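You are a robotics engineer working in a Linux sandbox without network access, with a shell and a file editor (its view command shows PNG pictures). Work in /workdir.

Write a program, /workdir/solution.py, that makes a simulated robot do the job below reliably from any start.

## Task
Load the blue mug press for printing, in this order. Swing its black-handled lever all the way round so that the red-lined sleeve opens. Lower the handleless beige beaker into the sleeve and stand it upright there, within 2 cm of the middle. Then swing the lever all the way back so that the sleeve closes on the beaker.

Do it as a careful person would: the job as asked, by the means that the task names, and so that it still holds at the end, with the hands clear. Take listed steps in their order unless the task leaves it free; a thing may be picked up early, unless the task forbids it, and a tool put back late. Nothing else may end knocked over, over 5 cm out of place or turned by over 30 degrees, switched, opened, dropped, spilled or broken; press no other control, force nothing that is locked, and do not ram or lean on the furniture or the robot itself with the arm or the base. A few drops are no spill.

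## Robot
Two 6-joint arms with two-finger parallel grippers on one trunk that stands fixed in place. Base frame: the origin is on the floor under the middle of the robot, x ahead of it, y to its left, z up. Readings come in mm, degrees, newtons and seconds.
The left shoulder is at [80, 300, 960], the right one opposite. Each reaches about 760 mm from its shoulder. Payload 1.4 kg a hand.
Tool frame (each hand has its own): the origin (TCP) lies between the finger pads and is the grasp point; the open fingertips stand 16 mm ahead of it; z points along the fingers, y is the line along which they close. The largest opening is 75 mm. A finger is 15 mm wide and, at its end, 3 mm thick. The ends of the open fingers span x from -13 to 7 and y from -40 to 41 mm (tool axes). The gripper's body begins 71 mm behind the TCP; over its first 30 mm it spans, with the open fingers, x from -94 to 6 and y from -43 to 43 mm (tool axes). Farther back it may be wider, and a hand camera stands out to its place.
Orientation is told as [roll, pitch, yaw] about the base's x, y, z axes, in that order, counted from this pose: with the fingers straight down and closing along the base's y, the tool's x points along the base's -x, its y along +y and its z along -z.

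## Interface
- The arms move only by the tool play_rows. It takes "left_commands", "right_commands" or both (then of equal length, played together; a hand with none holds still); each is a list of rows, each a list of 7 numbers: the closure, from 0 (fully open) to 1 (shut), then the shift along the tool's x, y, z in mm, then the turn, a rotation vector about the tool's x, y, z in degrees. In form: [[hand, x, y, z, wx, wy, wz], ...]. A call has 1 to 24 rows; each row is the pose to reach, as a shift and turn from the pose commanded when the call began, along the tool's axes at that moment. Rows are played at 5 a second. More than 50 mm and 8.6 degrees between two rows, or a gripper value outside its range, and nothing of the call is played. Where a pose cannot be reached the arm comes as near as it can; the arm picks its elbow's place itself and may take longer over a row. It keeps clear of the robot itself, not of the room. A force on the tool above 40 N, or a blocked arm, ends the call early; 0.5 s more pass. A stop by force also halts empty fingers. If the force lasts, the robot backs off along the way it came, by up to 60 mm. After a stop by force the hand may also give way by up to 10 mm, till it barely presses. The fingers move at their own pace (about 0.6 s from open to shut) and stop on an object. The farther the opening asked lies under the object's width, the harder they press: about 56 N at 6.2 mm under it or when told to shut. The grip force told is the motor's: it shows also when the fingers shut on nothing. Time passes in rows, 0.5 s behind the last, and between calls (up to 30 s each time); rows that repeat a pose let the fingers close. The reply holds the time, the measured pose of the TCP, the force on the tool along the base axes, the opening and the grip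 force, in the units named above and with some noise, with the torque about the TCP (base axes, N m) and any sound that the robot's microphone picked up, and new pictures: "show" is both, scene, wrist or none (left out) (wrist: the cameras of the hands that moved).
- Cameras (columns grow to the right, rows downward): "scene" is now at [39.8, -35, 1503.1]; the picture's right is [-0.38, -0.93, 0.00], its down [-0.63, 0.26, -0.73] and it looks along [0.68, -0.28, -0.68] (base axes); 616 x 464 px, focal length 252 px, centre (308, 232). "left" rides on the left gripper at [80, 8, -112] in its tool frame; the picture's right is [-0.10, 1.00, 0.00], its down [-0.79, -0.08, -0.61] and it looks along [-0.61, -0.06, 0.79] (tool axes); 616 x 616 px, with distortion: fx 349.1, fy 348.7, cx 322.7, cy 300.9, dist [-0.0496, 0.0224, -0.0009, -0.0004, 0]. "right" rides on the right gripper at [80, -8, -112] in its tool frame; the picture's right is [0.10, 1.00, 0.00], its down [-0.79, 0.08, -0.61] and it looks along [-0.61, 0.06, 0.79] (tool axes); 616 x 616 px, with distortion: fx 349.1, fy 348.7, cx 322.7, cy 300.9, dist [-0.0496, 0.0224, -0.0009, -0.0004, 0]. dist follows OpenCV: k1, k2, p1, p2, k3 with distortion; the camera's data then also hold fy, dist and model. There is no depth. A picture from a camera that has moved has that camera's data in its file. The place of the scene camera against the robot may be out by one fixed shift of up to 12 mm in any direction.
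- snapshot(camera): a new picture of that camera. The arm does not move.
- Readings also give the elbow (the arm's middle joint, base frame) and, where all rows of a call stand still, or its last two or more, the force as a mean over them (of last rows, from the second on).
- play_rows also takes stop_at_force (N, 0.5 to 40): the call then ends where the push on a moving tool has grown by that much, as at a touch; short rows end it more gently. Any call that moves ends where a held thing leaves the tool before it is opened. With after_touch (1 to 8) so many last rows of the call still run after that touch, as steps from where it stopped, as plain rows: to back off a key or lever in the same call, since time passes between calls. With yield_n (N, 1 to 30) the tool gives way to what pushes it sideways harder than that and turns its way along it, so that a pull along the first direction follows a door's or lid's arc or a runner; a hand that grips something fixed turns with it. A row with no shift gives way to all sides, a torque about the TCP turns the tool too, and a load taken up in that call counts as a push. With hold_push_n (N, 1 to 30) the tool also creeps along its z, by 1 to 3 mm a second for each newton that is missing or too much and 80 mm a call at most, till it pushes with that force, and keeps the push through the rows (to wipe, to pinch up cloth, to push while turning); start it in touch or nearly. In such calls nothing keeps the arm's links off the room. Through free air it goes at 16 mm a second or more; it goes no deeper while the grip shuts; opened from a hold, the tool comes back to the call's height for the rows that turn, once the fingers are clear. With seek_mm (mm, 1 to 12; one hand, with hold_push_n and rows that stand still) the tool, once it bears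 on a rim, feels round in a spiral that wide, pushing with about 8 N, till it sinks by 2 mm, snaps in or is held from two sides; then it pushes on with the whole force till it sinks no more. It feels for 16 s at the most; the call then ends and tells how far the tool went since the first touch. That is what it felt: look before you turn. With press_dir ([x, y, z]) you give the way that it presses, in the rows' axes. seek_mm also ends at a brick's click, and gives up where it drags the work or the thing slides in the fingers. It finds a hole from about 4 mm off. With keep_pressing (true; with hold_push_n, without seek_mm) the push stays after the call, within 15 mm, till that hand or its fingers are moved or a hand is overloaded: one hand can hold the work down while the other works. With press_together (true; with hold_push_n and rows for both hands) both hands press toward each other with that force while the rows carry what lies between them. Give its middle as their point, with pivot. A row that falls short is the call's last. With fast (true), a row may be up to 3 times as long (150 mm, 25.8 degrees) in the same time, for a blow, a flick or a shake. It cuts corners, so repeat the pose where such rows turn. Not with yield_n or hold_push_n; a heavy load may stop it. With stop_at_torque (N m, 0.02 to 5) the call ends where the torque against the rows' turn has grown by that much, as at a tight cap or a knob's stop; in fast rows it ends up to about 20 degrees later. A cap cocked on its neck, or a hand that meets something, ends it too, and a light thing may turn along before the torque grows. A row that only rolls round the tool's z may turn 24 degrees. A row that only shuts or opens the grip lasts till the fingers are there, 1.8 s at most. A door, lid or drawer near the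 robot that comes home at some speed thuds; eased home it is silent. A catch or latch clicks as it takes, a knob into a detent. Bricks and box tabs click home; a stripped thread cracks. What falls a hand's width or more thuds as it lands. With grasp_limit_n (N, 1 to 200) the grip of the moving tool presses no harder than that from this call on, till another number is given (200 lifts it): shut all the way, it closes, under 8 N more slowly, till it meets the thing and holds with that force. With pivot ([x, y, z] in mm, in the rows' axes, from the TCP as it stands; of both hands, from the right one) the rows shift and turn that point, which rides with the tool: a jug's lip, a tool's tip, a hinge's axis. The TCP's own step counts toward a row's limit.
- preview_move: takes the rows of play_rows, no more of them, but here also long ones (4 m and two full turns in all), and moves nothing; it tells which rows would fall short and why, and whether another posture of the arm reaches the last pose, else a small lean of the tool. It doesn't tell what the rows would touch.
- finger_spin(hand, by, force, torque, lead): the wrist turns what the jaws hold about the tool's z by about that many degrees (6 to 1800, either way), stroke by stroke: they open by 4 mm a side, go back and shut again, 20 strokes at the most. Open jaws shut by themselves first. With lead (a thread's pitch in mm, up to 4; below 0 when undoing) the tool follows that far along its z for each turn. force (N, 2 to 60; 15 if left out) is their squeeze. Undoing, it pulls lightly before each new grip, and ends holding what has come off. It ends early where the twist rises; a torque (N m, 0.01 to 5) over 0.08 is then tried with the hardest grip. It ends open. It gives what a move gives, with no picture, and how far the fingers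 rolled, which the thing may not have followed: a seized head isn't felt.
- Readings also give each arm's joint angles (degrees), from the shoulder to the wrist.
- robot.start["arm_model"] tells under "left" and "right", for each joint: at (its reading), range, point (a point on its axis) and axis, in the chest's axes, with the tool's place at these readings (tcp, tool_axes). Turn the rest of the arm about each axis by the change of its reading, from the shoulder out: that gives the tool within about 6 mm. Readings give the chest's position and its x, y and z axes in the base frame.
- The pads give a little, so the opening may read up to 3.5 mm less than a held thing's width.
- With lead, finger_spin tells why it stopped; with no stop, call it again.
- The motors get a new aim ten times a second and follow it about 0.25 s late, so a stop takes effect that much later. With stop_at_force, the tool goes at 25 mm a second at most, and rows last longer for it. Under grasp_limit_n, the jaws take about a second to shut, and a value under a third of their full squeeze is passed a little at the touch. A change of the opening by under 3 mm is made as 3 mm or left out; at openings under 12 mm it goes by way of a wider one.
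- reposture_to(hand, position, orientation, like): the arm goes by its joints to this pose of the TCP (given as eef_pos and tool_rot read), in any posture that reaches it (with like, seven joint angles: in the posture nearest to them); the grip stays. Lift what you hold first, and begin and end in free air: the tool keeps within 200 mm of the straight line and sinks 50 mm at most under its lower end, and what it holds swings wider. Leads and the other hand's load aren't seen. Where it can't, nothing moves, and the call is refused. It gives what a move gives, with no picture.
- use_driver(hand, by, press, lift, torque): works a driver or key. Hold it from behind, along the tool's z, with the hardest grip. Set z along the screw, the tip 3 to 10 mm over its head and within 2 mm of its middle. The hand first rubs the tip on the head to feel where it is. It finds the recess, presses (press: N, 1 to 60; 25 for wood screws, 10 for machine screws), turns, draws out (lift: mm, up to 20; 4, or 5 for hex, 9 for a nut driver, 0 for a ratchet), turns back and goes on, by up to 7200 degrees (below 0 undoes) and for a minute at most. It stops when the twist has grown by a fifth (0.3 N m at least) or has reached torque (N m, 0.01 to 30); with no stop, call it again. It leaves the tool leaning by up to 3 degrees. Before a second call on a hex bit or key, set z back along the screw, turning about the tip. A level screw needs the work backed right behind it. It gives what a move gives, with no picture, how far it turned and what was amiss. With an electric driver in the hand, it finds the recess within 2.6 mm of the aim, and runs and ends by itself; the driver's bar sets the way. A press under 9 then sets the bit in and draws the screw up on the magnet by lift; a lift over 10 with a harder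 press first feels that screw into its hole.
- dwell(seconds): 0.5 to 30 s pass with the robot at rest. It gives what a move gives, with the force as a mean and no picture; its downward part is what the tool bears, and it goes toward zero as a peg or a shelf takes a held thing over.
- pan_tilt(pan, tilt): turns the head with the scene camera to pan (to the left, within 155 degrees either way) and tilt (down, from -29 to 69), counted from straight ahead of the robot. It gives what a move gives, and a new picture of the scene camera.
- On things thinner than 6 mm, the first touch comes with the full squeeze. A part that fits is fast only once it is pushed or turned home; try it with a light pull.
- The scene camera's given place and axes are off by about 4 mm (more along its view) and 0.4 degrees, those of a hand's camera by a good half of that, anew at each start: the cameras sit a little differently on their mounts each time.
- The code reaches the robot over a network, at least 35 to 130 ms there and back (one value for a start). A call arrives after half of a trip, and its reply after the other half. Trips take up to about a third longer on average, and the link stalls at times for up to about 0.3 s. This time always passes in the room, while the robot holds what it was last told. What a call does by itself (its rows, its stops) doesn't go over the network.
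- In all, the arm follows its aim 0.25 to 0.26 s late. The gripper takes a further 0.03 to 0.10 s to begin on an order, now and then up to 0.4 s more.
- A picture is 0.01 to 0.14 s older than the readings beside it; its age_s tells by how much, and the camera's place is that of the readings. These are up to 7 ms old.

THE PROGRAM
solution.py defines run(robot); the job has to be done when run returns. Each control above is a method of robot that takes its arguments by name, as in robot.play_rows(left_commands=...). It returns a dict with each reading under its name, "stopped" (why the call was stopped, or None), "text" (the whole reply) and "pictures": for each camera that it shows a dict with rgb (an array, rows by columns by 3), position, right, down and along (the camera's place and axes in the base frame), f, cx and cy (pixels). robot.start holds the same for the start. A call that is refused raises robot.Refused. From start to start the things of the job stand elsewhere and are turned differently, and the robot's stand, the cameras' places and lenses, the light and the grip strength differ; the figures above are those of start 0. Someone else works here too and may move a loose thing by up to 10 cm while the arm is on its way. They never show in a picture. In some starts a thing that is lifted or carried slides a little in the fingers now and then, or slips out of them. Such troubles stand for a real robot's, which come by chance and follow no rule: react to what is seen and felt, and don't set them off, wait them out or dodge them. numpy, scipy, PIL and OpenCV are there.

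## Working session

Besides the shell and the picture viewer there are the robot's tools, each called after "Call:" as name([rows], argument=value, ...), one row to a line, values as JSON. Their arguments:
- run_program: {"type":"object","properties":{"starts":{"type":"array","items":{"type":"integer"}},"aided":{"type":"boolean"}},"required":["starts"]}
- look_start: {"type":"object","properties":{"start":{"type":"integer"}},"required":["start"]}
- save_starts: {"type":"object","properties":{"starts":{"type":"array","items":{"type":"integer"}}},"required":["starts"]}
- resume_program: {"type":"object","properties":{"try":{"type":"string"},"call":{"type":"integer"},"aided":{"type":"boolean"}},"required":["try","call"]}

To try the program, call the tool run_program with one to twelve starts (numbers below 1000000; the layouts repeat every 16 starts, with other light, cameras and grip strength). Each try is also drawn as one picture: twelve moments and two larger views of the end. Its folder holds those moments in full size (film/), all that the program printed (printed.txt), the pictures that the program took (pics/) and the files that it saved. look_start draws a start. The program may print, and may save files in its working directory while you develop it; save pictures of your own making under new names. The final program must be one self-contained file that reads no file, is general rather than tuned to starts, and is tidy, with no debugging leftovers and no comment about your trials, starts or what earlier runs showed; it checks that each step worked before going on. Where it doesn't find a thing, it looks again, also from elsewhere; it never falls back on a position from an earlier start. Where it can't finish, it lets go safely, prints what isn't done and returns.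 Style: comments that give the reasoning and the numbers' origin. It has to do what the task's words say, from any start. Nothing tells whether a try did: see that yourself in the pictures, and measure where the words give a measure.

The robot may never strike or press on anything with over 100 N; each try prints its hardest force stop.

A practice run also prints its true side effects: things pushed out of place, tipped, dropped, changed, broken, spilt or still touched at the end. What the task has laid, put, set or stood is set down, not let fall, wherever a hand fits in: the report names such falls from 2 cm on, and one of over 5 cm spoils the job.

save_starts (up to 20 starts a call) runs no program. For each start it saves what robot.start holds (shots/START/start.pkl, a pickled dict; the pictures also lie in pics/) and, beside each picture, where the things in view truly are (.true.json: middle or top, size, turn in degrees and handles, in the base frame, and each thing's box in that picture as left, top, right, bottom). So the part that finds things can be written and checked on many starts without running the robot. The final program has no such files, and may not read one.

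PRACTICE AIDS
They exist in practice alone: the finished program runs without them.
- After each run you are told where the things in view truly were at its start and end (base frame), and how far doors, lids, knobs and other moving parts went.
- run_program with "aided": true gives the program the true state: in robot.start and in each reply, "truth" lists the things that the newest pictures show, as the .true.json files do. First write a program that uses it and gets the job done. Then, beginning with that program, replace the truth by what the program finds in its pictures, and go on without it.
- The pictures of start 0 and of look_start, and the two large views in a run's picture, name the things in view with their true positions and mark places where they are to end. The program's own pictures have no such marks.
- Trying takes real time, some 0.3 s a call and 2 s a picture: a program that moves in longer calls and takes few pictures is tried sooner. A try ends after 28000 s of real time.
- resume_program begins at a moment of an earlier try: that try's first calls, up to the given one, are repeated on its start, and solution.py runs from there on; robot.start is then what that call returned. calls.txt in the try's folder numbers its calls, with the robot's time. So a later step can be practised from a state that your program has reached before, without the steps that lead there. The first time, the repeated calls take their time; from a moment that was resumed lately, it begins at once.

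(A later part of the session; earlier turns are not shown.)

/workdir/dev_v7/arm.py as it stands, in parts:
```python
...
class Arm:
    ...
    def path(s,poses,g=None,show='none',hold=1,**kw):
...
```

Call:
run_program(starts=[712,713,714,715,716,717,718,719])

```text
start 712: the program ran to its end; ended at 179 s after 94 calls; force stops 0; side effects: none; picture: runs/044_start712/film.png
truly, at the start (base frame, mm): mug press clamp middle [528.0, -42.0, 974.0], turned to 58.0 degrees (shut 0.0, open 58.0); bisque beaker middle [511.0, -326.0, 933.0], turned 55.0 degrees; mug press cradle top [598.0, -50.0, 904.0], turned -90.0 degrees; hardboard place mat middle [513.0, 230.0, 886.0], turned -87.0 degrees; hardboard place mat middle [513.0, 230.0, 882.0], turned -90.0 degrees; heat press heat dial middle [599.0, 415.0, 922.0], turned to 0.0 degrees (shut 0.0, open 180.0); screen bench fourth unit top drawer middle [617.0, 357.0, 741.0], slid to 0.0 (shut 0.0, open 380.0); transfer card middle [678.0, 230.0, 883.0], turned -93.0 degrees; transfer card middle [678.0, 230.0, 881.0], turned -90.0 degrees; heat press power switch middle [631.0, 430.0, 1015.0], turned to -24.0 degrees (shut -24.0, open 24.0); mug with transfer middle [668.0, -297.0, 927.0], turned -90.0 degrees; screen bench fourth unit second drawer middle [617.0, 357.0, 595.0], slid to 0.0 (shut 0.0, open 380.0); mug press jaw middle [573.0, -46.0, 949.0], turned to -0.0 degrees (shut 0.0, open 14.0); heat press middle [698.0, 575.0, 947.0], turned -90.0 degrees
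truly, at the end (base frame, mm): mug press clamp middle [528.0, -42.0, 974.0], turned to 57.9 degrees (shut 0.0, open 58.0); bisque beaker middle [605.0, -48.0, 958.0], turned 71.0 degrees; mug press cradle top [598.0, -50.0, 904.0], turned -90.0 degrees; hardboard place mat middle [513.0, 230.0, 886.0], turned -87.0 degrees; hardboard place mat middle [513.0, 230.0, 882.0], turned -90.0 degrees; heat press power switch middle [631.0, 430.0, 1015.0], turned to -24.0 degrees (shut -24.0, open 24.0); heat press heat dial middle [599.0, 415.0, 922.0], turned to 0.0 degrees (shut 0.0, open 180.0); mug with transfer middle [668.0, -297.0, 927.0], turned -90.0 degrees; mug press jaw middle [570.0, -46.0, 949.0], turned to 2.6 degrees (shut 0.0, open 14.0); transfer card middle [678.0, 230.0, 883.0], turned -93.0 degrees; transfer card middle [678.0, 230.0, 881.0], turned -90.0 degrees; heat press hot plate middle [683.0, 620.0, 1117.0], slid to -0.0 (shut 0.0, open 14.0); heat press middle [698.0, 575.0, 947.0], turned -90.0 degrees
truly, parts that move: mug press clamp turns from 0 (shut) to 58 (open) degrees: 58 at the start, -0 to 58 on the way, 57.9 at the end; heat press heat dial turns from 0 (shut) to 180 (open) degrees: 0 at the start, 0 to 0 on the way, 0 at the end; screen bench fourth unit top drawer slides from 0 (shut) to 380 (open) mm: 0 at the start, 0 to 0 on the way, 0 at the end; heat press power switch turns from -24 (shut) to 24 (open) degrees: -24 at the start, -24 to -24 on the way, -24 at the end; screen bench fourth unit second drawer slides from 0 (shut) to 380 (open) mm: 0 at the start, 0 to 0 on the way, 0 at the end; mug press jaw turns from 0 (shut) to 14 (open) degrees: -0 at the start, -0 to 2.7 on the way, 2.6 at the end; heat press hot plate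 slides from 0 (shut) to 14 (open) mm: -0 at the start, -0 to -0 on the way, -0 at the end; mug press power switch turns from -24 (shut) to 24 (open) degrees: -24 at the start, -24 to -24 on the way, -24 at the end
Done: the beaker stands in the closed sleeve, 6 mm from its middle.

start 713: the program ran to its end; ended at 156 s after 82 calls; force stops 0; side effects: none; picture: runs/044_start713/film.png
truly, at the start (base frame, mm): mug press clamp middle [528.0, 8.0, 974.0], turned to 58.0 degrees (shut 0.0, open 58.0); bisque beaker middle [500.0, -188.0, 933.0], turned 48.0 degrees; hardboard place mat middle [513.0, 280.0, 886.0], turned -87.0 degrees; hardboard place mat middle [513.0, 280.0, 882.0], turned -90.0 degrees; heat press heat dial middle [599.0, 465.0, 922.0], turned to 0.0 degrees (shut 0.0, open 180.0); transfer card middle [678.0, 280.0, 883.0], turned -93.0 degrees; transfer card middle [678.0, 280.0, 881.0], turned -90.0 degrees; mug with transfer middle [668.0, -247.0, 927.0], turned -90.0 degrees; screen bench fourth unit top drawer middle [617.0, 407.0, 741.0], slid to 0.0 (shut 0.0, open 380.0); heat press power switch middle [631.0, 480.0, 1015.0], turned to -24.0 degrees (shut -24.0, open 24.0); mug press jaw middle [573.0, 4.0, 949.0], turned to -0.0 degrees (shut 0.0, open 14.0); screen bench fourth unit second drawer middle [617.0, 407.0, 595.0], slid to 0.0 (shut 0.0, open 380.0); mug press middle [633.0, 0.0, 960.0], turned -90.0 degrees; heat press middle [698.0, 625.0, 947.0], turned -90.0 degrees; mug press power switch middle [706.0, -60.0, 1055.0], turned to -24.0 degrees (shut -24.0, open 24.0); screen bench fifth unit door middle [449.0, -162.0, 466.0], turned to 0.0 degrees (shut 0.0, open 95.0)
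truly, at the end (base frame, mm): mug press clamp middle [528.0, 8.0, 974.0], turned to 57.9 degrees (shut 0.0, open 58.0); bisque beaker middle [605.0, 3.0, 958.0], turned 71.0 degrees; mug press cradle top [598.0, 0.0, 904.0], turned -90.0 degrees; hardboard place mat middle [513.0, 280.0, 886.0], turned -87.0 degrees; hardboard place mat middle [513.0, 280.0, 882.0], turned -90.0 degrees; heat press power switch middle [631.0, 480.0, 1015.0], turned to -24.0 degrees (shut -24.0, open 24.0); heat press heat dial middle [599.0, 465.0, 922.0], turned to 0.0 degrees (shut 0.0, open 180.0); mug with transfer middle [668.0, -247.0, 927.0], turned -90.0 degrees; transfer card middle [678.0, 280.0, 883.0], turned -93.0 degrees; transfer card middle [678.0, 280.0, 881.0], turned -90.0 degrees
truly, parts that move: mug press clamp turns from 0 (shut) to 58 (open) degrees: 58 at the start, -0 to 58 on the way, 57.9 at the end; heat press heat dial turns from 0 (shut) to 180 (open) degrees: 0 at the start, 0 to 0 on the way, 0 at the end; screen bench fourth unit top drawer slides from 0 (shut) to 380 (open) mm: 0 at the start, 0 to 0 on the way, 0 at the end; heat press power switch turns from -24 (shut) to 24 (open) degrees: -24 at the start, -24 to -24 on the way, -24 at the end; mug press jaw turns from 0 (shut) to 14 (open) degrees: -0 at the start, -0 to 2.8 on the way, 2.7 at the end; screen bench fourth unit second drawer slides from 0 (shut) to 380 (open) mm: 0 at the start, 0 to 0 on the way, 0 at the end; mug press power switch turns from -24 (shut) to 24 (open) degrees: -24 at the start, -24 to -24 on the way, -24 at the end; screen bench fifth unit door turns from 0 (shut) to 95 (open) degrees: 0 at the start, 0 to 0 on the way, 0 at the end
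Done: the beaker stands in the closed sleeve, 9 mm from its middle.

start 714: the program ran to its end; ended at 155 s after 82 calls; force stops 0; side effects: none; picture: runs/044_start714/film.png
truly, at the start (base frame, mm): mug press clamp middle [528.0, 8.0, 974.0], turned to 58.0 degrees (shut 0.0, open 58.0); bisque beaker middle [468.0, -271.0, 933.0], turned 32.0 degrees; mug press cradle top [598.0, 0.0, 904.0], turned -90.0 degrees; hardboard place mat middle [513.0, 280.0, 886.0], turned -87.0 degrees; hardboard place mat middle [513.0, 280.0, 882.0], turned -90.0 degrees; heat press heat dial middle [599.0, 465.0, 922.0], turned to 0.0 degrees (shut 0.0, open 180.0); transfer card middle [678.0, 280.0, 883.0], turned -93.0 degrees; transfer card middle [678.0, 280.0, 881.0], turned -90.0 degrees; screen bench fourth unit top drawer middle [617.0, 407.0, 741.0], slid to 0.0 (shut 0.0, open 380.0); heat press power switch middle [631.0, 480.0, 1015.0], turned to -24.0 degrees (shut -24.0, open 24.0); mug press jaw middle [573.0, 4.0, 949.0], turned to -0.0 degrees (shut 0.0, open 14.0); mug with transfer middle [668.0, -247.0, 927.0], turned -90.0 degrees; screen bench fourth unit second drawer middle [617.0, 407.0, 595.0], slid to 0.0 (shut 0.0, open 380.0); mug press middle [633.0, 0.0, 960.0], turned -90.0 degrees; heat press middle [698.0, 625.0, 947.0], turned -90.0 degrees
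truly, at the end (base frame, mm): mug press clamp middle [528.0, 8.0, 974.0], turned to 57.9 degrees (shut 0.0, open 58.0); bisque beaker middle [606.0, 2.0, 958.0], turned 71.0 degrees; mug press cradle top [598.0, 0.0, 904.0], turned -90.0 degrees; hardboard place mat middle [513.0, 280.0, 886.0], turned -87.0 degrees; hardboard place mat middle [513.0, 280.0, 882.0], turned -90.0 degrees; heat press heat dial middle [599.0, 465.0, 922.0], turned to 0.0 degrees (shut 0.0, open 180.0); mug with transfer middle [668.0, -247.0, 927.0], turned -90.0 degrees; transfer card middle [678.0, 280.0, 883.0], turned -93.0 degrees; transfer card middle [678.0, 280.0, 881.0], turned -90.0 degrees
truly, parts that move: mug press clamp turns from 0 (shut) to 58 (open) degrees: 58 at the start, -0 to 58 on the way, 57.9 at the end; heat press heat dial turns from 0 (shut) to 180 (open) degrees: 0 at the start, 0 to 0 on the way, 0 at the end; screen bench fourth unit top drawer slides from 0 (shut) to 380 (open) mm: 0 at the start, 0 to 0 on the way, 0 at the end; heat press power switch turns from -24 (shut) to 24 (open) degrees: -24 at the start, -24 to -24 on the way, -24 at the end; mug press jaw turns from 0 (shut) to 14 (open) degrees: -0 at the start, -0 to 2.7 on the way, 2.6 at the end; screen bench fourth unit second drawer slides from 0 (shut) to 380 (open) mm: 0 at the start, 0 to 0 on the way, 0 at the end; mug press power switch turns from -24 (shut) to 24 (open) degrees: -24 at the start, -24 to -24 on the way, -24 at the end
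Done: the beaker stands in the closed sleeve, 10 mm from its middle.

start 715: the program ran to its end; ended at 209 s after 120 calls; force stops 0; side effects: none; picture: runs/044_start715/film.png
truly, at the start (base frame, mm): mug press clamp middle [578.0, 158.0, 974.0], turned to 58.0 degrees (shut 0.0, open 58.0); bisque beaker middle [607.0, -72.0, 933.0], turned 170.0 degrees; mug press cradle top [648.0, 150.0, 904.0], turned -90.0 degrees; hardboard place mat middle [563.0, 430.0, 886.0], turned -87.0 degrees; hardboard place mat middle [563.0, 430.0, 882.0], turned -90.0 degrees; mug press jaw middle [623.0, 154.0, 949.0], turned to -0.0 degrees (shut 0.0, open 14.0); transfer card middle [728.0, 430.0, 883.0], turned -93.0 degrees; transfer card middle [728.0, 430.0, 881.0], turned -90.0 degrees; mug press middle [683.0, 150.0, 960.0], turned -90.0 degrees; mug with transfer middle [718.0, -97.0, 927.0], turned -90.0 degrees; screen bench fourth unit top drawer middle [667.0, 557.0, 741.0], slid to 0.0 (shut 0.0, open 380.0)
truly, at the end (base frame, mm): mug press clamp middle [578.0, 158.0, 974.0], turned to 57.9 degrees (shut 0.0, open 58.0); bisque beaker middle [656.0, 151.0, 958.0], turned 173.0 degrees; hardboard place mat middle [563.0, 430.0, 886.0], turned -87.0 degrees; hardboard place mat middle [563.0, 430.0, 882.0], turned -90.0 degrees; mug press jaw middle [620.0, 154.0, 949.0], turned to 2.5 degrees (shut 0.0, open 14.0)
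truly, parts that move: mug press clamp turns from 0 (shut) to 58 (open) degrees: 58 at the start, -0 to 58 on the way, 57.9 at the end; mug press jaw turns from 0 (shut) to 14 (open) degrees: -0 at the start, -0 to 2.5 on the way, 2.5 at the end; screen bench fourth unit top drawer slides from 0 (shut) to 380 (open) mm: 0 at the start, 0 to 0 on the way, 0 at the end; mug press power switch turns from -24 (shut) to 24 (open) degrees: -24 at the start, -24 to -24 on the way, -24 at the end; heat press heat dial turns from 0 (shut) to 180 (open) degrees: 0 at the start, 0 to 0 on the way, 0 at the end
Done: the beaker stands in the closed sleeve, 6 mm from its middle.

start 716: the program ran to its end; ended at 160 s after 88 calls; force stops 0; side effects: none; picture: runs/044_start716/film.png
truly, at the start (base frame, mm): mug press clamp middle [578.0, 158.0, 974.0], turned to 58.0 degrees (shut 0.0, open 58.0); bisque beaker middle [589.0, -104.0, 933.0], turned 90.0 degrees; mug press cradle top [648.0, 150.0, 904.0], turned -90.0 degrees; hardboard place mat middle [563.0, 430.0, 886.0], turned -87.0 degrees; hardboard place mat middle [563.0, 430.0, 882.0], turned -90.0 degrees; mug press jaw middle [623.0, 154.0, 949.0], turned to -0.0 degrees (shut 0.0, open 14.0); transfer card middle [728.0, 430.0, 883.0], turned -93.0 degrees; transfer card middle [728.0, 430.0, 881.0], turned -90.0 degrees; mug press middle [683.0, 150.0, 960.0], turned -90.0 degrees; mug with transfer middle [718.0, -97.0, 927.0], turned -90.0 degrees; screen bench fourth unit top drawer middle [667.0, 557.0, 741.0], slid to 0.0 (shut 0.0, open 380.0)
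truly, at the end (base frame, mm): mug press clamp middle [578.0, 158.0, 974.0], turned to 57.9 degrees (shut 0.0, open 58.0); bisque beaker middle [657.0, 152.0, 959.0], turned 113.0 degrees; hardboard place mat middle [563.0, 430.0, 886.0], turned -87.0 degrees; hardboard place mat middle [563.0, 430.0, 882.0], turned -90.0 degrees; mug press jaw middle [621.0, 154.0, 949.0], turned to 2.2 degrees (shut 0.0, open 14.0)
truly, parts that move: mug press clamp turns from 0 (shut) to 58 (open) degrees: 58 at the start, -0 to 58 on the way, 57.9 at the end; mug press jaw turns from 0 (shut) to 14 (open) degrees: -0 at the start, -0 to 2.2 on the way, 2.2 at the end; screen bench fourth unit top drawer slides from 0 (shut) to 380 (open) mm: 0 at the start, 0 to 0 on the way, 0 at the end; mug press power switch turns from -24 (shut) to 24 (open) degrees: -24 at the start, -24 to -24 on the way, -24 at the end
Done: the beaker stands in the closed sleeve, 8 mm from its middle.

start 717: the program ran to its end; ended at 154 s after 82 calls; force stops 0; side effects: none; picture: runs/044_start717/film.png
truly, at the start (base frame, mm): mug press clamp middle [528.0, 8.0, 974.0], turned to 58.0 degrees (shut 0.0, open 58.0); bisque beaker middle [484.0, -250.0, 933.0], turned -116.0 degrees; mug press cradle top [598.0, 0.0, 904.0], turned -90.0 degrees; hardboard place mat middle [513.0, 280.0, 886.0], turned -87.0 degrees; hardboard place mat middle [513.0, 280.0, 882.0], turned -90.0 degrees; heat press heat dial middle [599.0, 465.0, 922.0], turned to 0.0 degrees (shut 0.0, open 180.0); transfer card middle [678.0, 280.0, 883.0], turned -93.0 degrees; screen bench fourth unit top drawer middle [617.0, 407.0, 741.0], slid to 0.0 (shut 0.0, open 380.0); mug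 press jaw middle [573.0, 4.0, 949.0], turned to -0.0 degrees (shut 0.0, open 14.0); mug with transfer middle [668.0, -247.0, 927.0], turned -90.0 degrees; screen bench fourth unit second drawer middle [617.0, 407.0, 595.0], slid to 0.0 (shut 0.0, open 380.0); mug press middle [633.0, 0.0, 960.0], turned -90.0 degrees; heat press middle [698.0, 625.0, 947.0], turned -90.0 degrees
truly, at the end (base frame, mm): mug press clamp middle [528.0, 8.0, 974.0], turned to 57.9 degrees (shut 0.0, open 58.0); bisque beaker middle [605.0, 3.0, 958.0], turned -110.0 degrees; mug press cradle top [598.0, 0.0, 904.0], turned -90.0 degrees; hardboard place mat middle [513.0, 280.0, 886.0], turned -87.0 degrees; hardboard place mat middle [513.0, 280.0, 882.0], turned -90.0 degrees; heat press heat dial middle [599.0, 465.0, 922.0], turned to 0.0 degrees (shut 0.0, open 180.0); mug with transfer middle [668.0, -247.0, 927.0], turned -90.0 degrees; transfer card middle [678.0, 280.0, 883.0], turned -93.0 degrees; transfer card middle [678.0, 280.0, 881.0], turned -90.0 degrees
truly, parts that move: mug press clamp turns from 0 (shut) to 58 (open) degrees: 58 at the start, -0 to 58 on the way, 57.9 at the end; heat press heat dial turns from 0 (shut) to 180 (open) degrees: 0 at the start, 0 to 0 on the way, 0 at the end; screen bench fourth unit top drawer slides from 0 (shut) to 380 (open) mm: 0 at the start, 0 to 0 on the way, 0 at the end; mug press jaw turns from 0 (shut) to 14 (open) degrees: -0 at the start, -0 to 2.9 on the way, 2.7 at the end; screen bench fourth unit second drawer slides from 0 (shut) to 380 (open) mm: 0 at the start, 0 to 0 on the way, 0 at the end; mug press power switch turns from -24 (shut) to 24 (open) degrees: -24 at the start, -24 to -24 on the way,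 -24 at the end; heat press power switch turns from -24 (shut) to 24 (open) degrees: -24 at the start, -24 to -24 on the way, -24 at the end
Done: the beaker stands in the closed sleeve, 9 mm from its middle.

start 718: the program ran to its end; ended at 219 s after 121 calls; force stops 0; side effects: none; picture: runs/044_start718/film.png
truly, at the start (base frame, mm): mug press clamp middle [578.0, 158.0, 974.0], turned to 58.0 degrees (shut 0.0, open 58.0); bisque beaker middle [550.0, -124.0, 933.0], turned -97.0 degrees; hardboard place mat middle [563.0, 430.0, 886.0], turned -87.0 degrees; hardboard place mat middle [563.0, 430.0, 882.0], turned -90.0 degrees; mug press jaw middle [623.0, 154.0, 949.0], turned to -0.0 degrees (shut 0.0, open 14.0); transfer card middle [728.0, 430.0, 883.0], turned -93.0 degrees; transfer card middle [728.0, 430.0, 881.0], turned -90.0 degrees; mug press middle [683.0, 150.0, 960.0], turned -90.0 degrees; mug with transfer middle [718.0, -97.0, 927.0], turned -90.0 degrees; screen bench fourth unit top drawer middle [667.0, 557.0, 741.0], slid to 0.0 (shut 0.0, open 380.0)
truly, at the end (base frame, mm): mug press clamp middle [578.0, 158.0, 974.0], turned to 57.9 degrees (shut 0.0, open 58.0); bisque beaker middle [657.0, 152.0, 959.0], turned -65.0 degrees; hardboard place mat middle [563.0, 430.0, 886.0], turned -87.0 degrees; hardboard place mat middle [563.0, 430.0, 882.0], turned -90.0 degrees; mug press jaw middle [621.0, 154.0, 949.0], turned to 2.0 degrees (shut 0.0, open 14.0)
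truly, parts that move: mug press clamp turns from 0 (shut) to 58 (open) degrees: 58 at the start, -0 to 58 on the way, 57.9 at the end; mug press jaw turns from 0 (shut) to 14 (open) degrees: -0 at the start, -0 to 2.1 on the way, 2 at the end; screen bench fourth unit top drawer slides from 0 (shut) to 380 (open) mm: 0 at the start, 0 to 0 on the way, 0 at the end; mug press power switch turns from -24 (shut) to 24 (open) degrees: -24 at the start, -24 to -24 on the way, -24 at the end; heat press heat dial turns from 0 (shut) to 180 (open) degrees: 0 at the start, 0 to 0 on the way, 0 at the end
Done: the beaker stands in the closed sleeve, 8 mm from its middle.

start 719: the program ran to its end; ended at 159 s after 82 calls; force stops 0; side effects: none; picture: runs/044_start719/film.png
truly, at the start (base frame, mm): mug press clamp middle [528.0, -42.0, 974.0], turned to 58.0 degrees (shut 0.0, open 58.0); bisque beaker middle [454.0, -140.0, 933.0], turned -91.0 degrees; hardboard place mat middle [513.0, 230.0, 886.0], turned -87.0 degrees; hardboard place mat middle [513.0, 230.0, 882.0], turned -90.0 degrees; heat press heat dial middle [599.0, 415.0, 922.0], turned to 0.0 degrees (shut 0.0, open 180.0); mug with transfer middle [668.0, -297.0, 927.0], turned -90.0 degrees; screen bench fourth unit top drawer middle [617.0, 357.0, 741.0], slid to 0.0 (shut 0.0, open 380.0); transfer card middle [678.0, 230.0, 883.0], turned -93.0 degrees; transfer card middle [678.0, 230.0, 881.0], turned -90.0 degrees; mug press jaw middle [573.0, -46.0, 949.0], turned to -0.0 degrees (shut 0.0, open 14.0); screen bench fourth unit second drawer middle [617.0, 357.0, 595.0], slid to 0.0 (shut 0.0, open 380.0); mug press middle [633.0, -50.0, 960.0], turned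 -90.0 degrees; heat press middle [698.0, 575.0, 947.0], turned -90.0 degrees; screen bench fifth unit door middle [449.0, -212.0, 466.0], turned to 0.0 degrees (shut 0.0, open 95.0)
truly, at the end (base frame, mm): mug press clamp middle [528.0, -42.0, 974.0], turned to 57.9 degrees (shut 0.0, open 58.0); bisque beaker middle [605.0, -47.0, 959.0], turned -109.0 degrees; mug press cradle top [598.0, -50.0, 904.0], turned -90.0 degrees; hardboard place mat middle [513.0, 230.0, 886.0], turned -87.0 degrees; hardboard place mat middle [513.0, 230.0, 882.0], turned -90.0 degrees; heat press power switch middle [631.0, 430.0, 1015.0], turned to -24.0 degrees (shut -24.0, open 24.0); heat press heat dial middle [599.0, 415.0, 922.0], turned to 0.0 degrees (shut 0.0, open 180.0); mug with transfer middle [668.0, -297.0, 927.0], turned -90.0 degrees; mug press jaw middle [570.0, -46.0, 949.0], turned to 2.6 degrees (shut 0.0, open 14.0); heat press hot plate middle [683.0, 620.0, 1117.0], slid to -0.0 (shut 0.0, open 14.0); transfer card middle [678.0, 230.0, 883.0], turned -93.0 degrees; transfer card middle [678.0, 230.0, 881.0], turned -90.0 degrees
truly, parts that move: mug press clamp turns from 0 (shut) to 58 (open) degrees: 58 at the start, -0 to 58 on the way, 57.9 at the end; heat press heat dial turns from 0 (shut) to 180 (open) degrees: 0 at the start, 0 to 0 on the way, 0 at the end; screen bench fourth unit top drawer slides from 0 (shut) to 380 (open) mm: 0 at the start, 0 to 0 on the way, 0 at the end; mug press jaw turns from 0 (shut) to 14 (open) degrees: -0 at the start, -0 to 2.8 on the way, 2.6 at the end; screen bench fourth unit second drawer slides from 0 (shut) to 380 (open) mm: 0 at the start, 0 to 0 on the way, 0 at the end; screen bench fifth unit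 door turns from 0 (shut) to 95 (open) degrees: 0 at the start, 0 to 0 on the way, 0 at the end; heat press hot plate slides from 0 (shut) to 14 (open) mm: -0 at the start, -0 to -0 on the way, -0 at the end; mug press power switch turns from -24 (shut) to 24 (open) degrees: -24 at the start, -24 to -24 on the way, -24 at the end
Done: the beaker stands in the closed sleeve, 6 mm from its middle.
```

```bash
cd /workdir; md5sum solution.py dev/solution_043.py; for d in runs/043_* runs/044_*; do echo "$d pan_tilt=$(grep -c pan_tilt $d/calls.txt) pics: $(ls $d/pics/*.png | xargs -n1 basename | sed 's/.*_//; s/.png//' | cut -c1 | tr -d '\n')"; done; head -5 runs/043_start711/calls.txt | cut -c1-200; grep -il "left the tool\|thud" runs/04[34]_*/*.txt
```

```text
8d275e9609530275577da630daa4e175  solution.py
8d275e9609530275577da630daa4e175  dev/solution_043.py
runs/043_start704 pan_tilt=2 pics: lrsslllsrrrrrrrrrrrrllll
runs/043_start705 pan_tilt=2 pics: lrsslllsrrrrrrrrrrrrrrrr
runs/043_start706 pan_tilt=2 pics: lrsslllsrrrrrrrrrrrllll
runs/043_start707 pan_tilt=2 pics: lrsslllsrrrrrrrrrrrrllll
runs/043_start708 pan_tilt=2 pics: lrsslllsllllllllllllll
runs/043_start709 pan_tilt=3 pics: lrsslllslslllllllllllllll
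runs/043_start710 pan_tilt=3 pics: lrsslllsrrrrrrrrslllllllllllll
runs/043_start711 pan_tilt=4 pics: lrsslllsrrrrrrrrsllsllllllllllllll
runs/044_start712 pan_tilt=3 pics: lrsslllsrrsrrrrrrrrrrrrrrr
runs/044_start713 pan_tilt=2 pics: lrsslllsrrrrrrrrrrrllll
runs/044_start714 pan_tilt=2 pics: lrsslllsrrrrrrrrrrrllll
runs/044_start715 pan_tilt=3 pics: lrsslllsrrrrrrrrrslllllllllllll
runs/044_start716 pan_tilt=2 pics: lrsslllsllllllllllllll
runs/044_start717 pan_tilt=2 pics: lrsslllsrrrrrrrrrrrllll
runs/044_start718 pan_tilt=4 pics: lrsslllslsrrrrrrrrrslllllllllllll
runs/044_start719 pan_tilt=2 pics: lrsslllsrrrrrrrrrrrrrr
1 2.3 s play_rows
2 5.5 s play_rows
3 7.8 s play_rows
4 11.0 s play_rows
5 12.2 s pan_tilt
```

View /workdir/runs/044_start718/film.png

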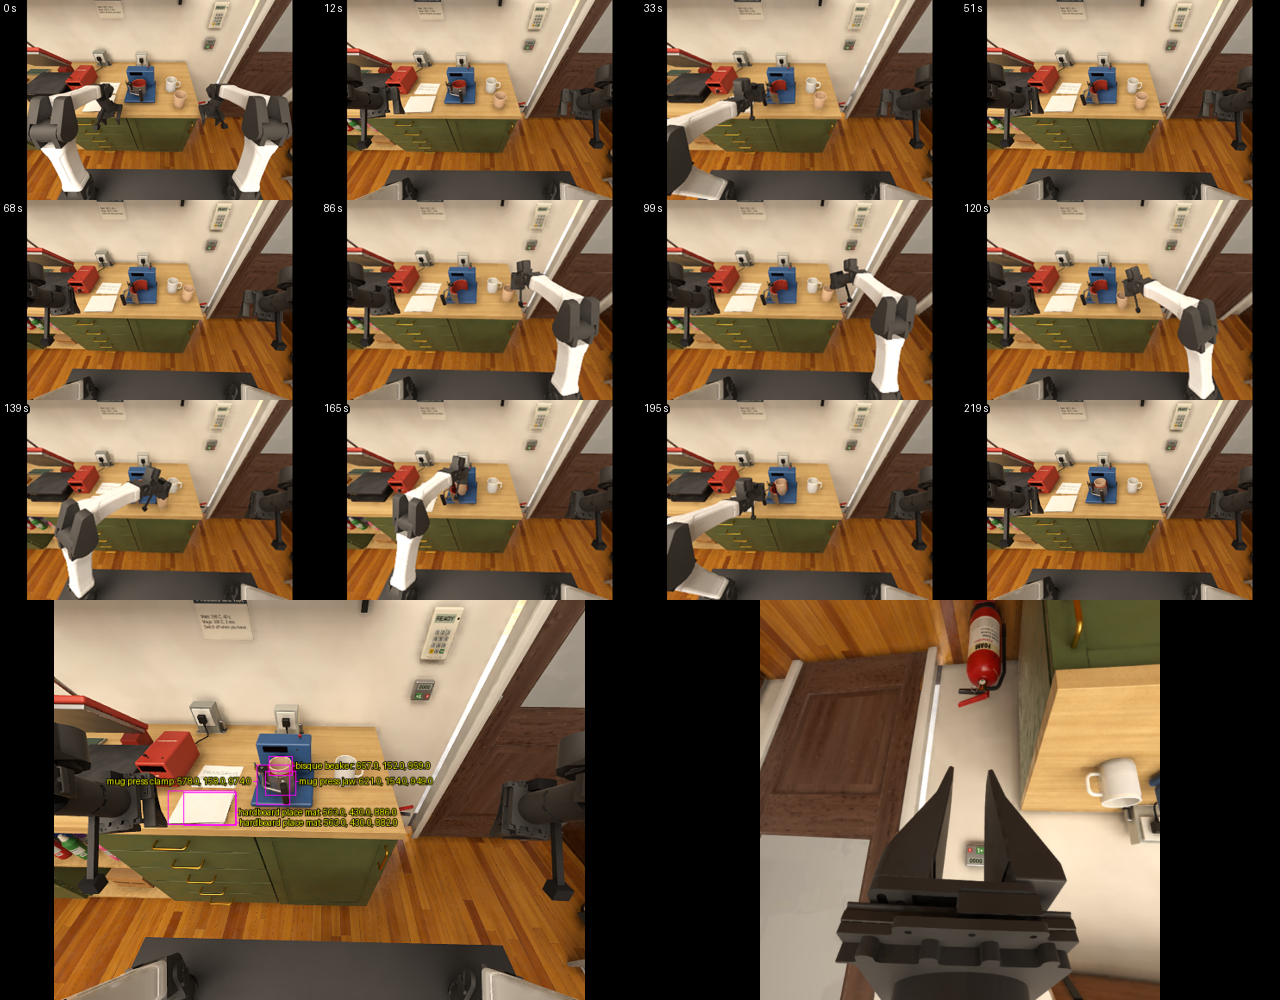

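```bash
cd /workdir; python3 - <<'EOF'
import glob,os
from PIL import Image,ImageDraw
rows=[]
for run in ('043_start709','043_start711','044_start712','044_start718'):
    fs=sorted(glob.glob(f'runs/{run}/pics/*.png'))
    idx=[i for i,f in enumerate(fs) if 'scene' in f and int(os.path.basename(f)[:3])>15]
    pick=[]
    for i in idx:
        if pick: pick.append(fs[i-1])
        pick.append(fs[i])
    rows.append((run,pick))
w=280; im=Image.new('RGB',(w*5,w*4)); d=ImageDraw.Draw(im)
for r,(run,fs) in enumerate(rows):
    for c,f in enumerate(fs):
        p=Image.open(f).convert('RGB')
        p=p.crop((200,70,440,310)) if 'scene' in f else p.rotate(180)
        im.paste(p.resize((w,w)),(c*w,r*w)); d.text((c*w+3,r*w+3),run[-3:]+' '+os.path.basename(f)[:-4],fill=(255,255,0))
im.save('m1.png')
EOF
```

```text
(no output)
```

View /workdir/m1.png

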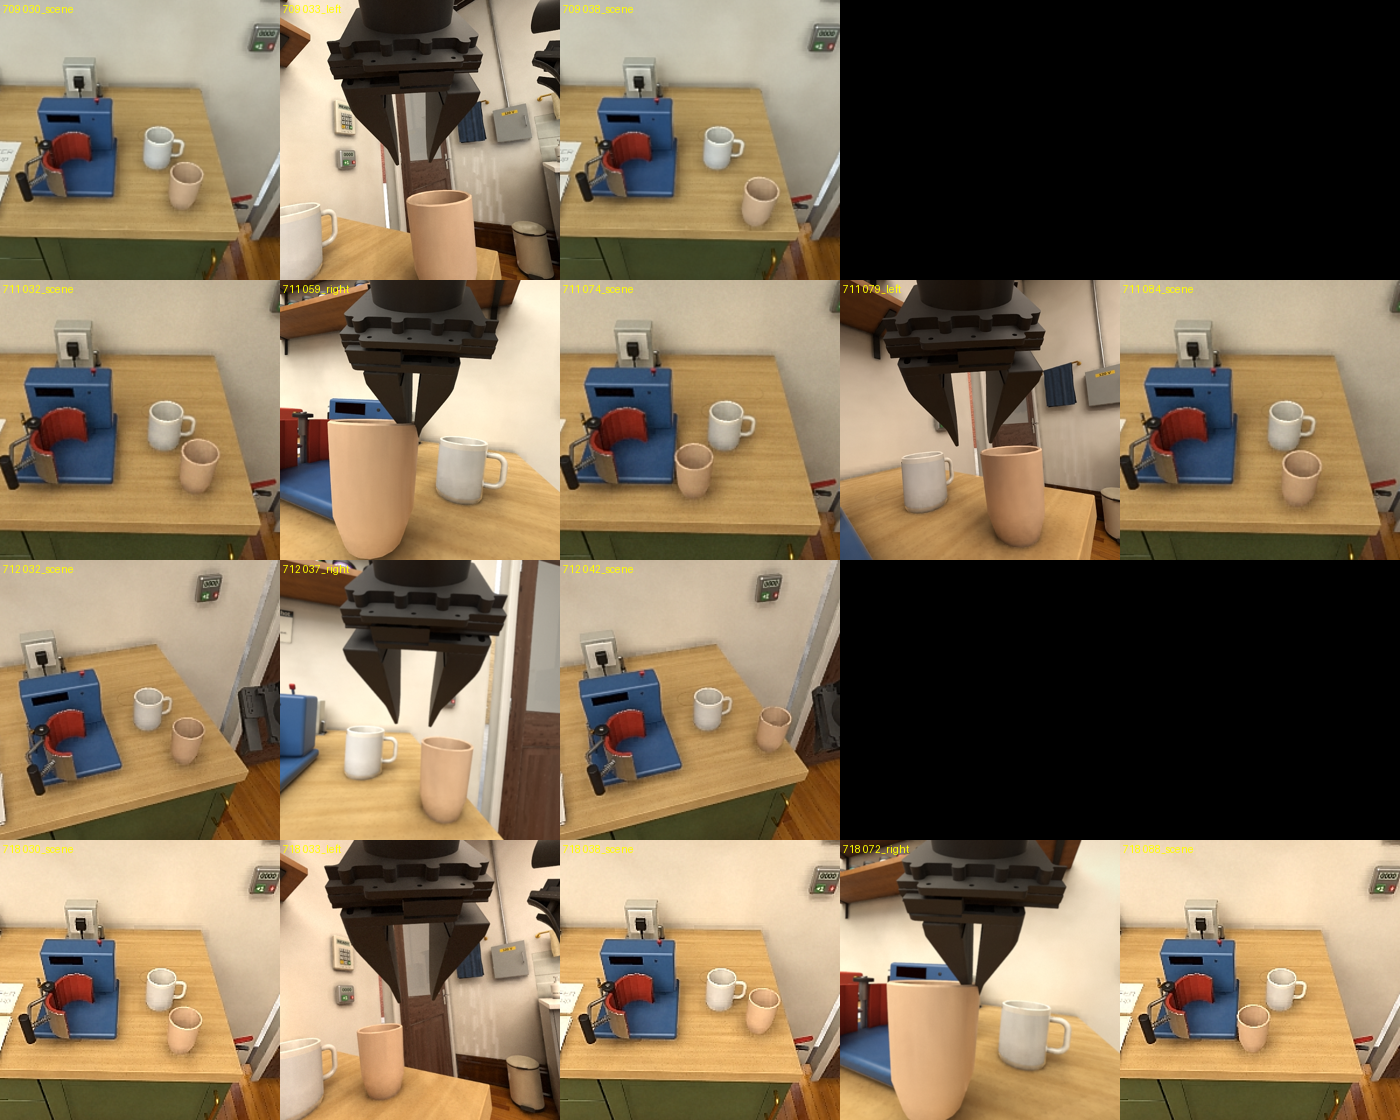

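```bash
cd /workdir && md5sum solution.py dev/solution_043.py && python3 -m py_compile solution.py && wc -l solution.py && grep -nE "truth|pickle|open\(|imwrite|imread|np\.load|np\.save" solution.py | head
```

```text
8d275e9609530275577da630daa4e175  solution.py
8d275e9609530275577da630daa4e175  dev/solution_043.py
1399 solution.py
```

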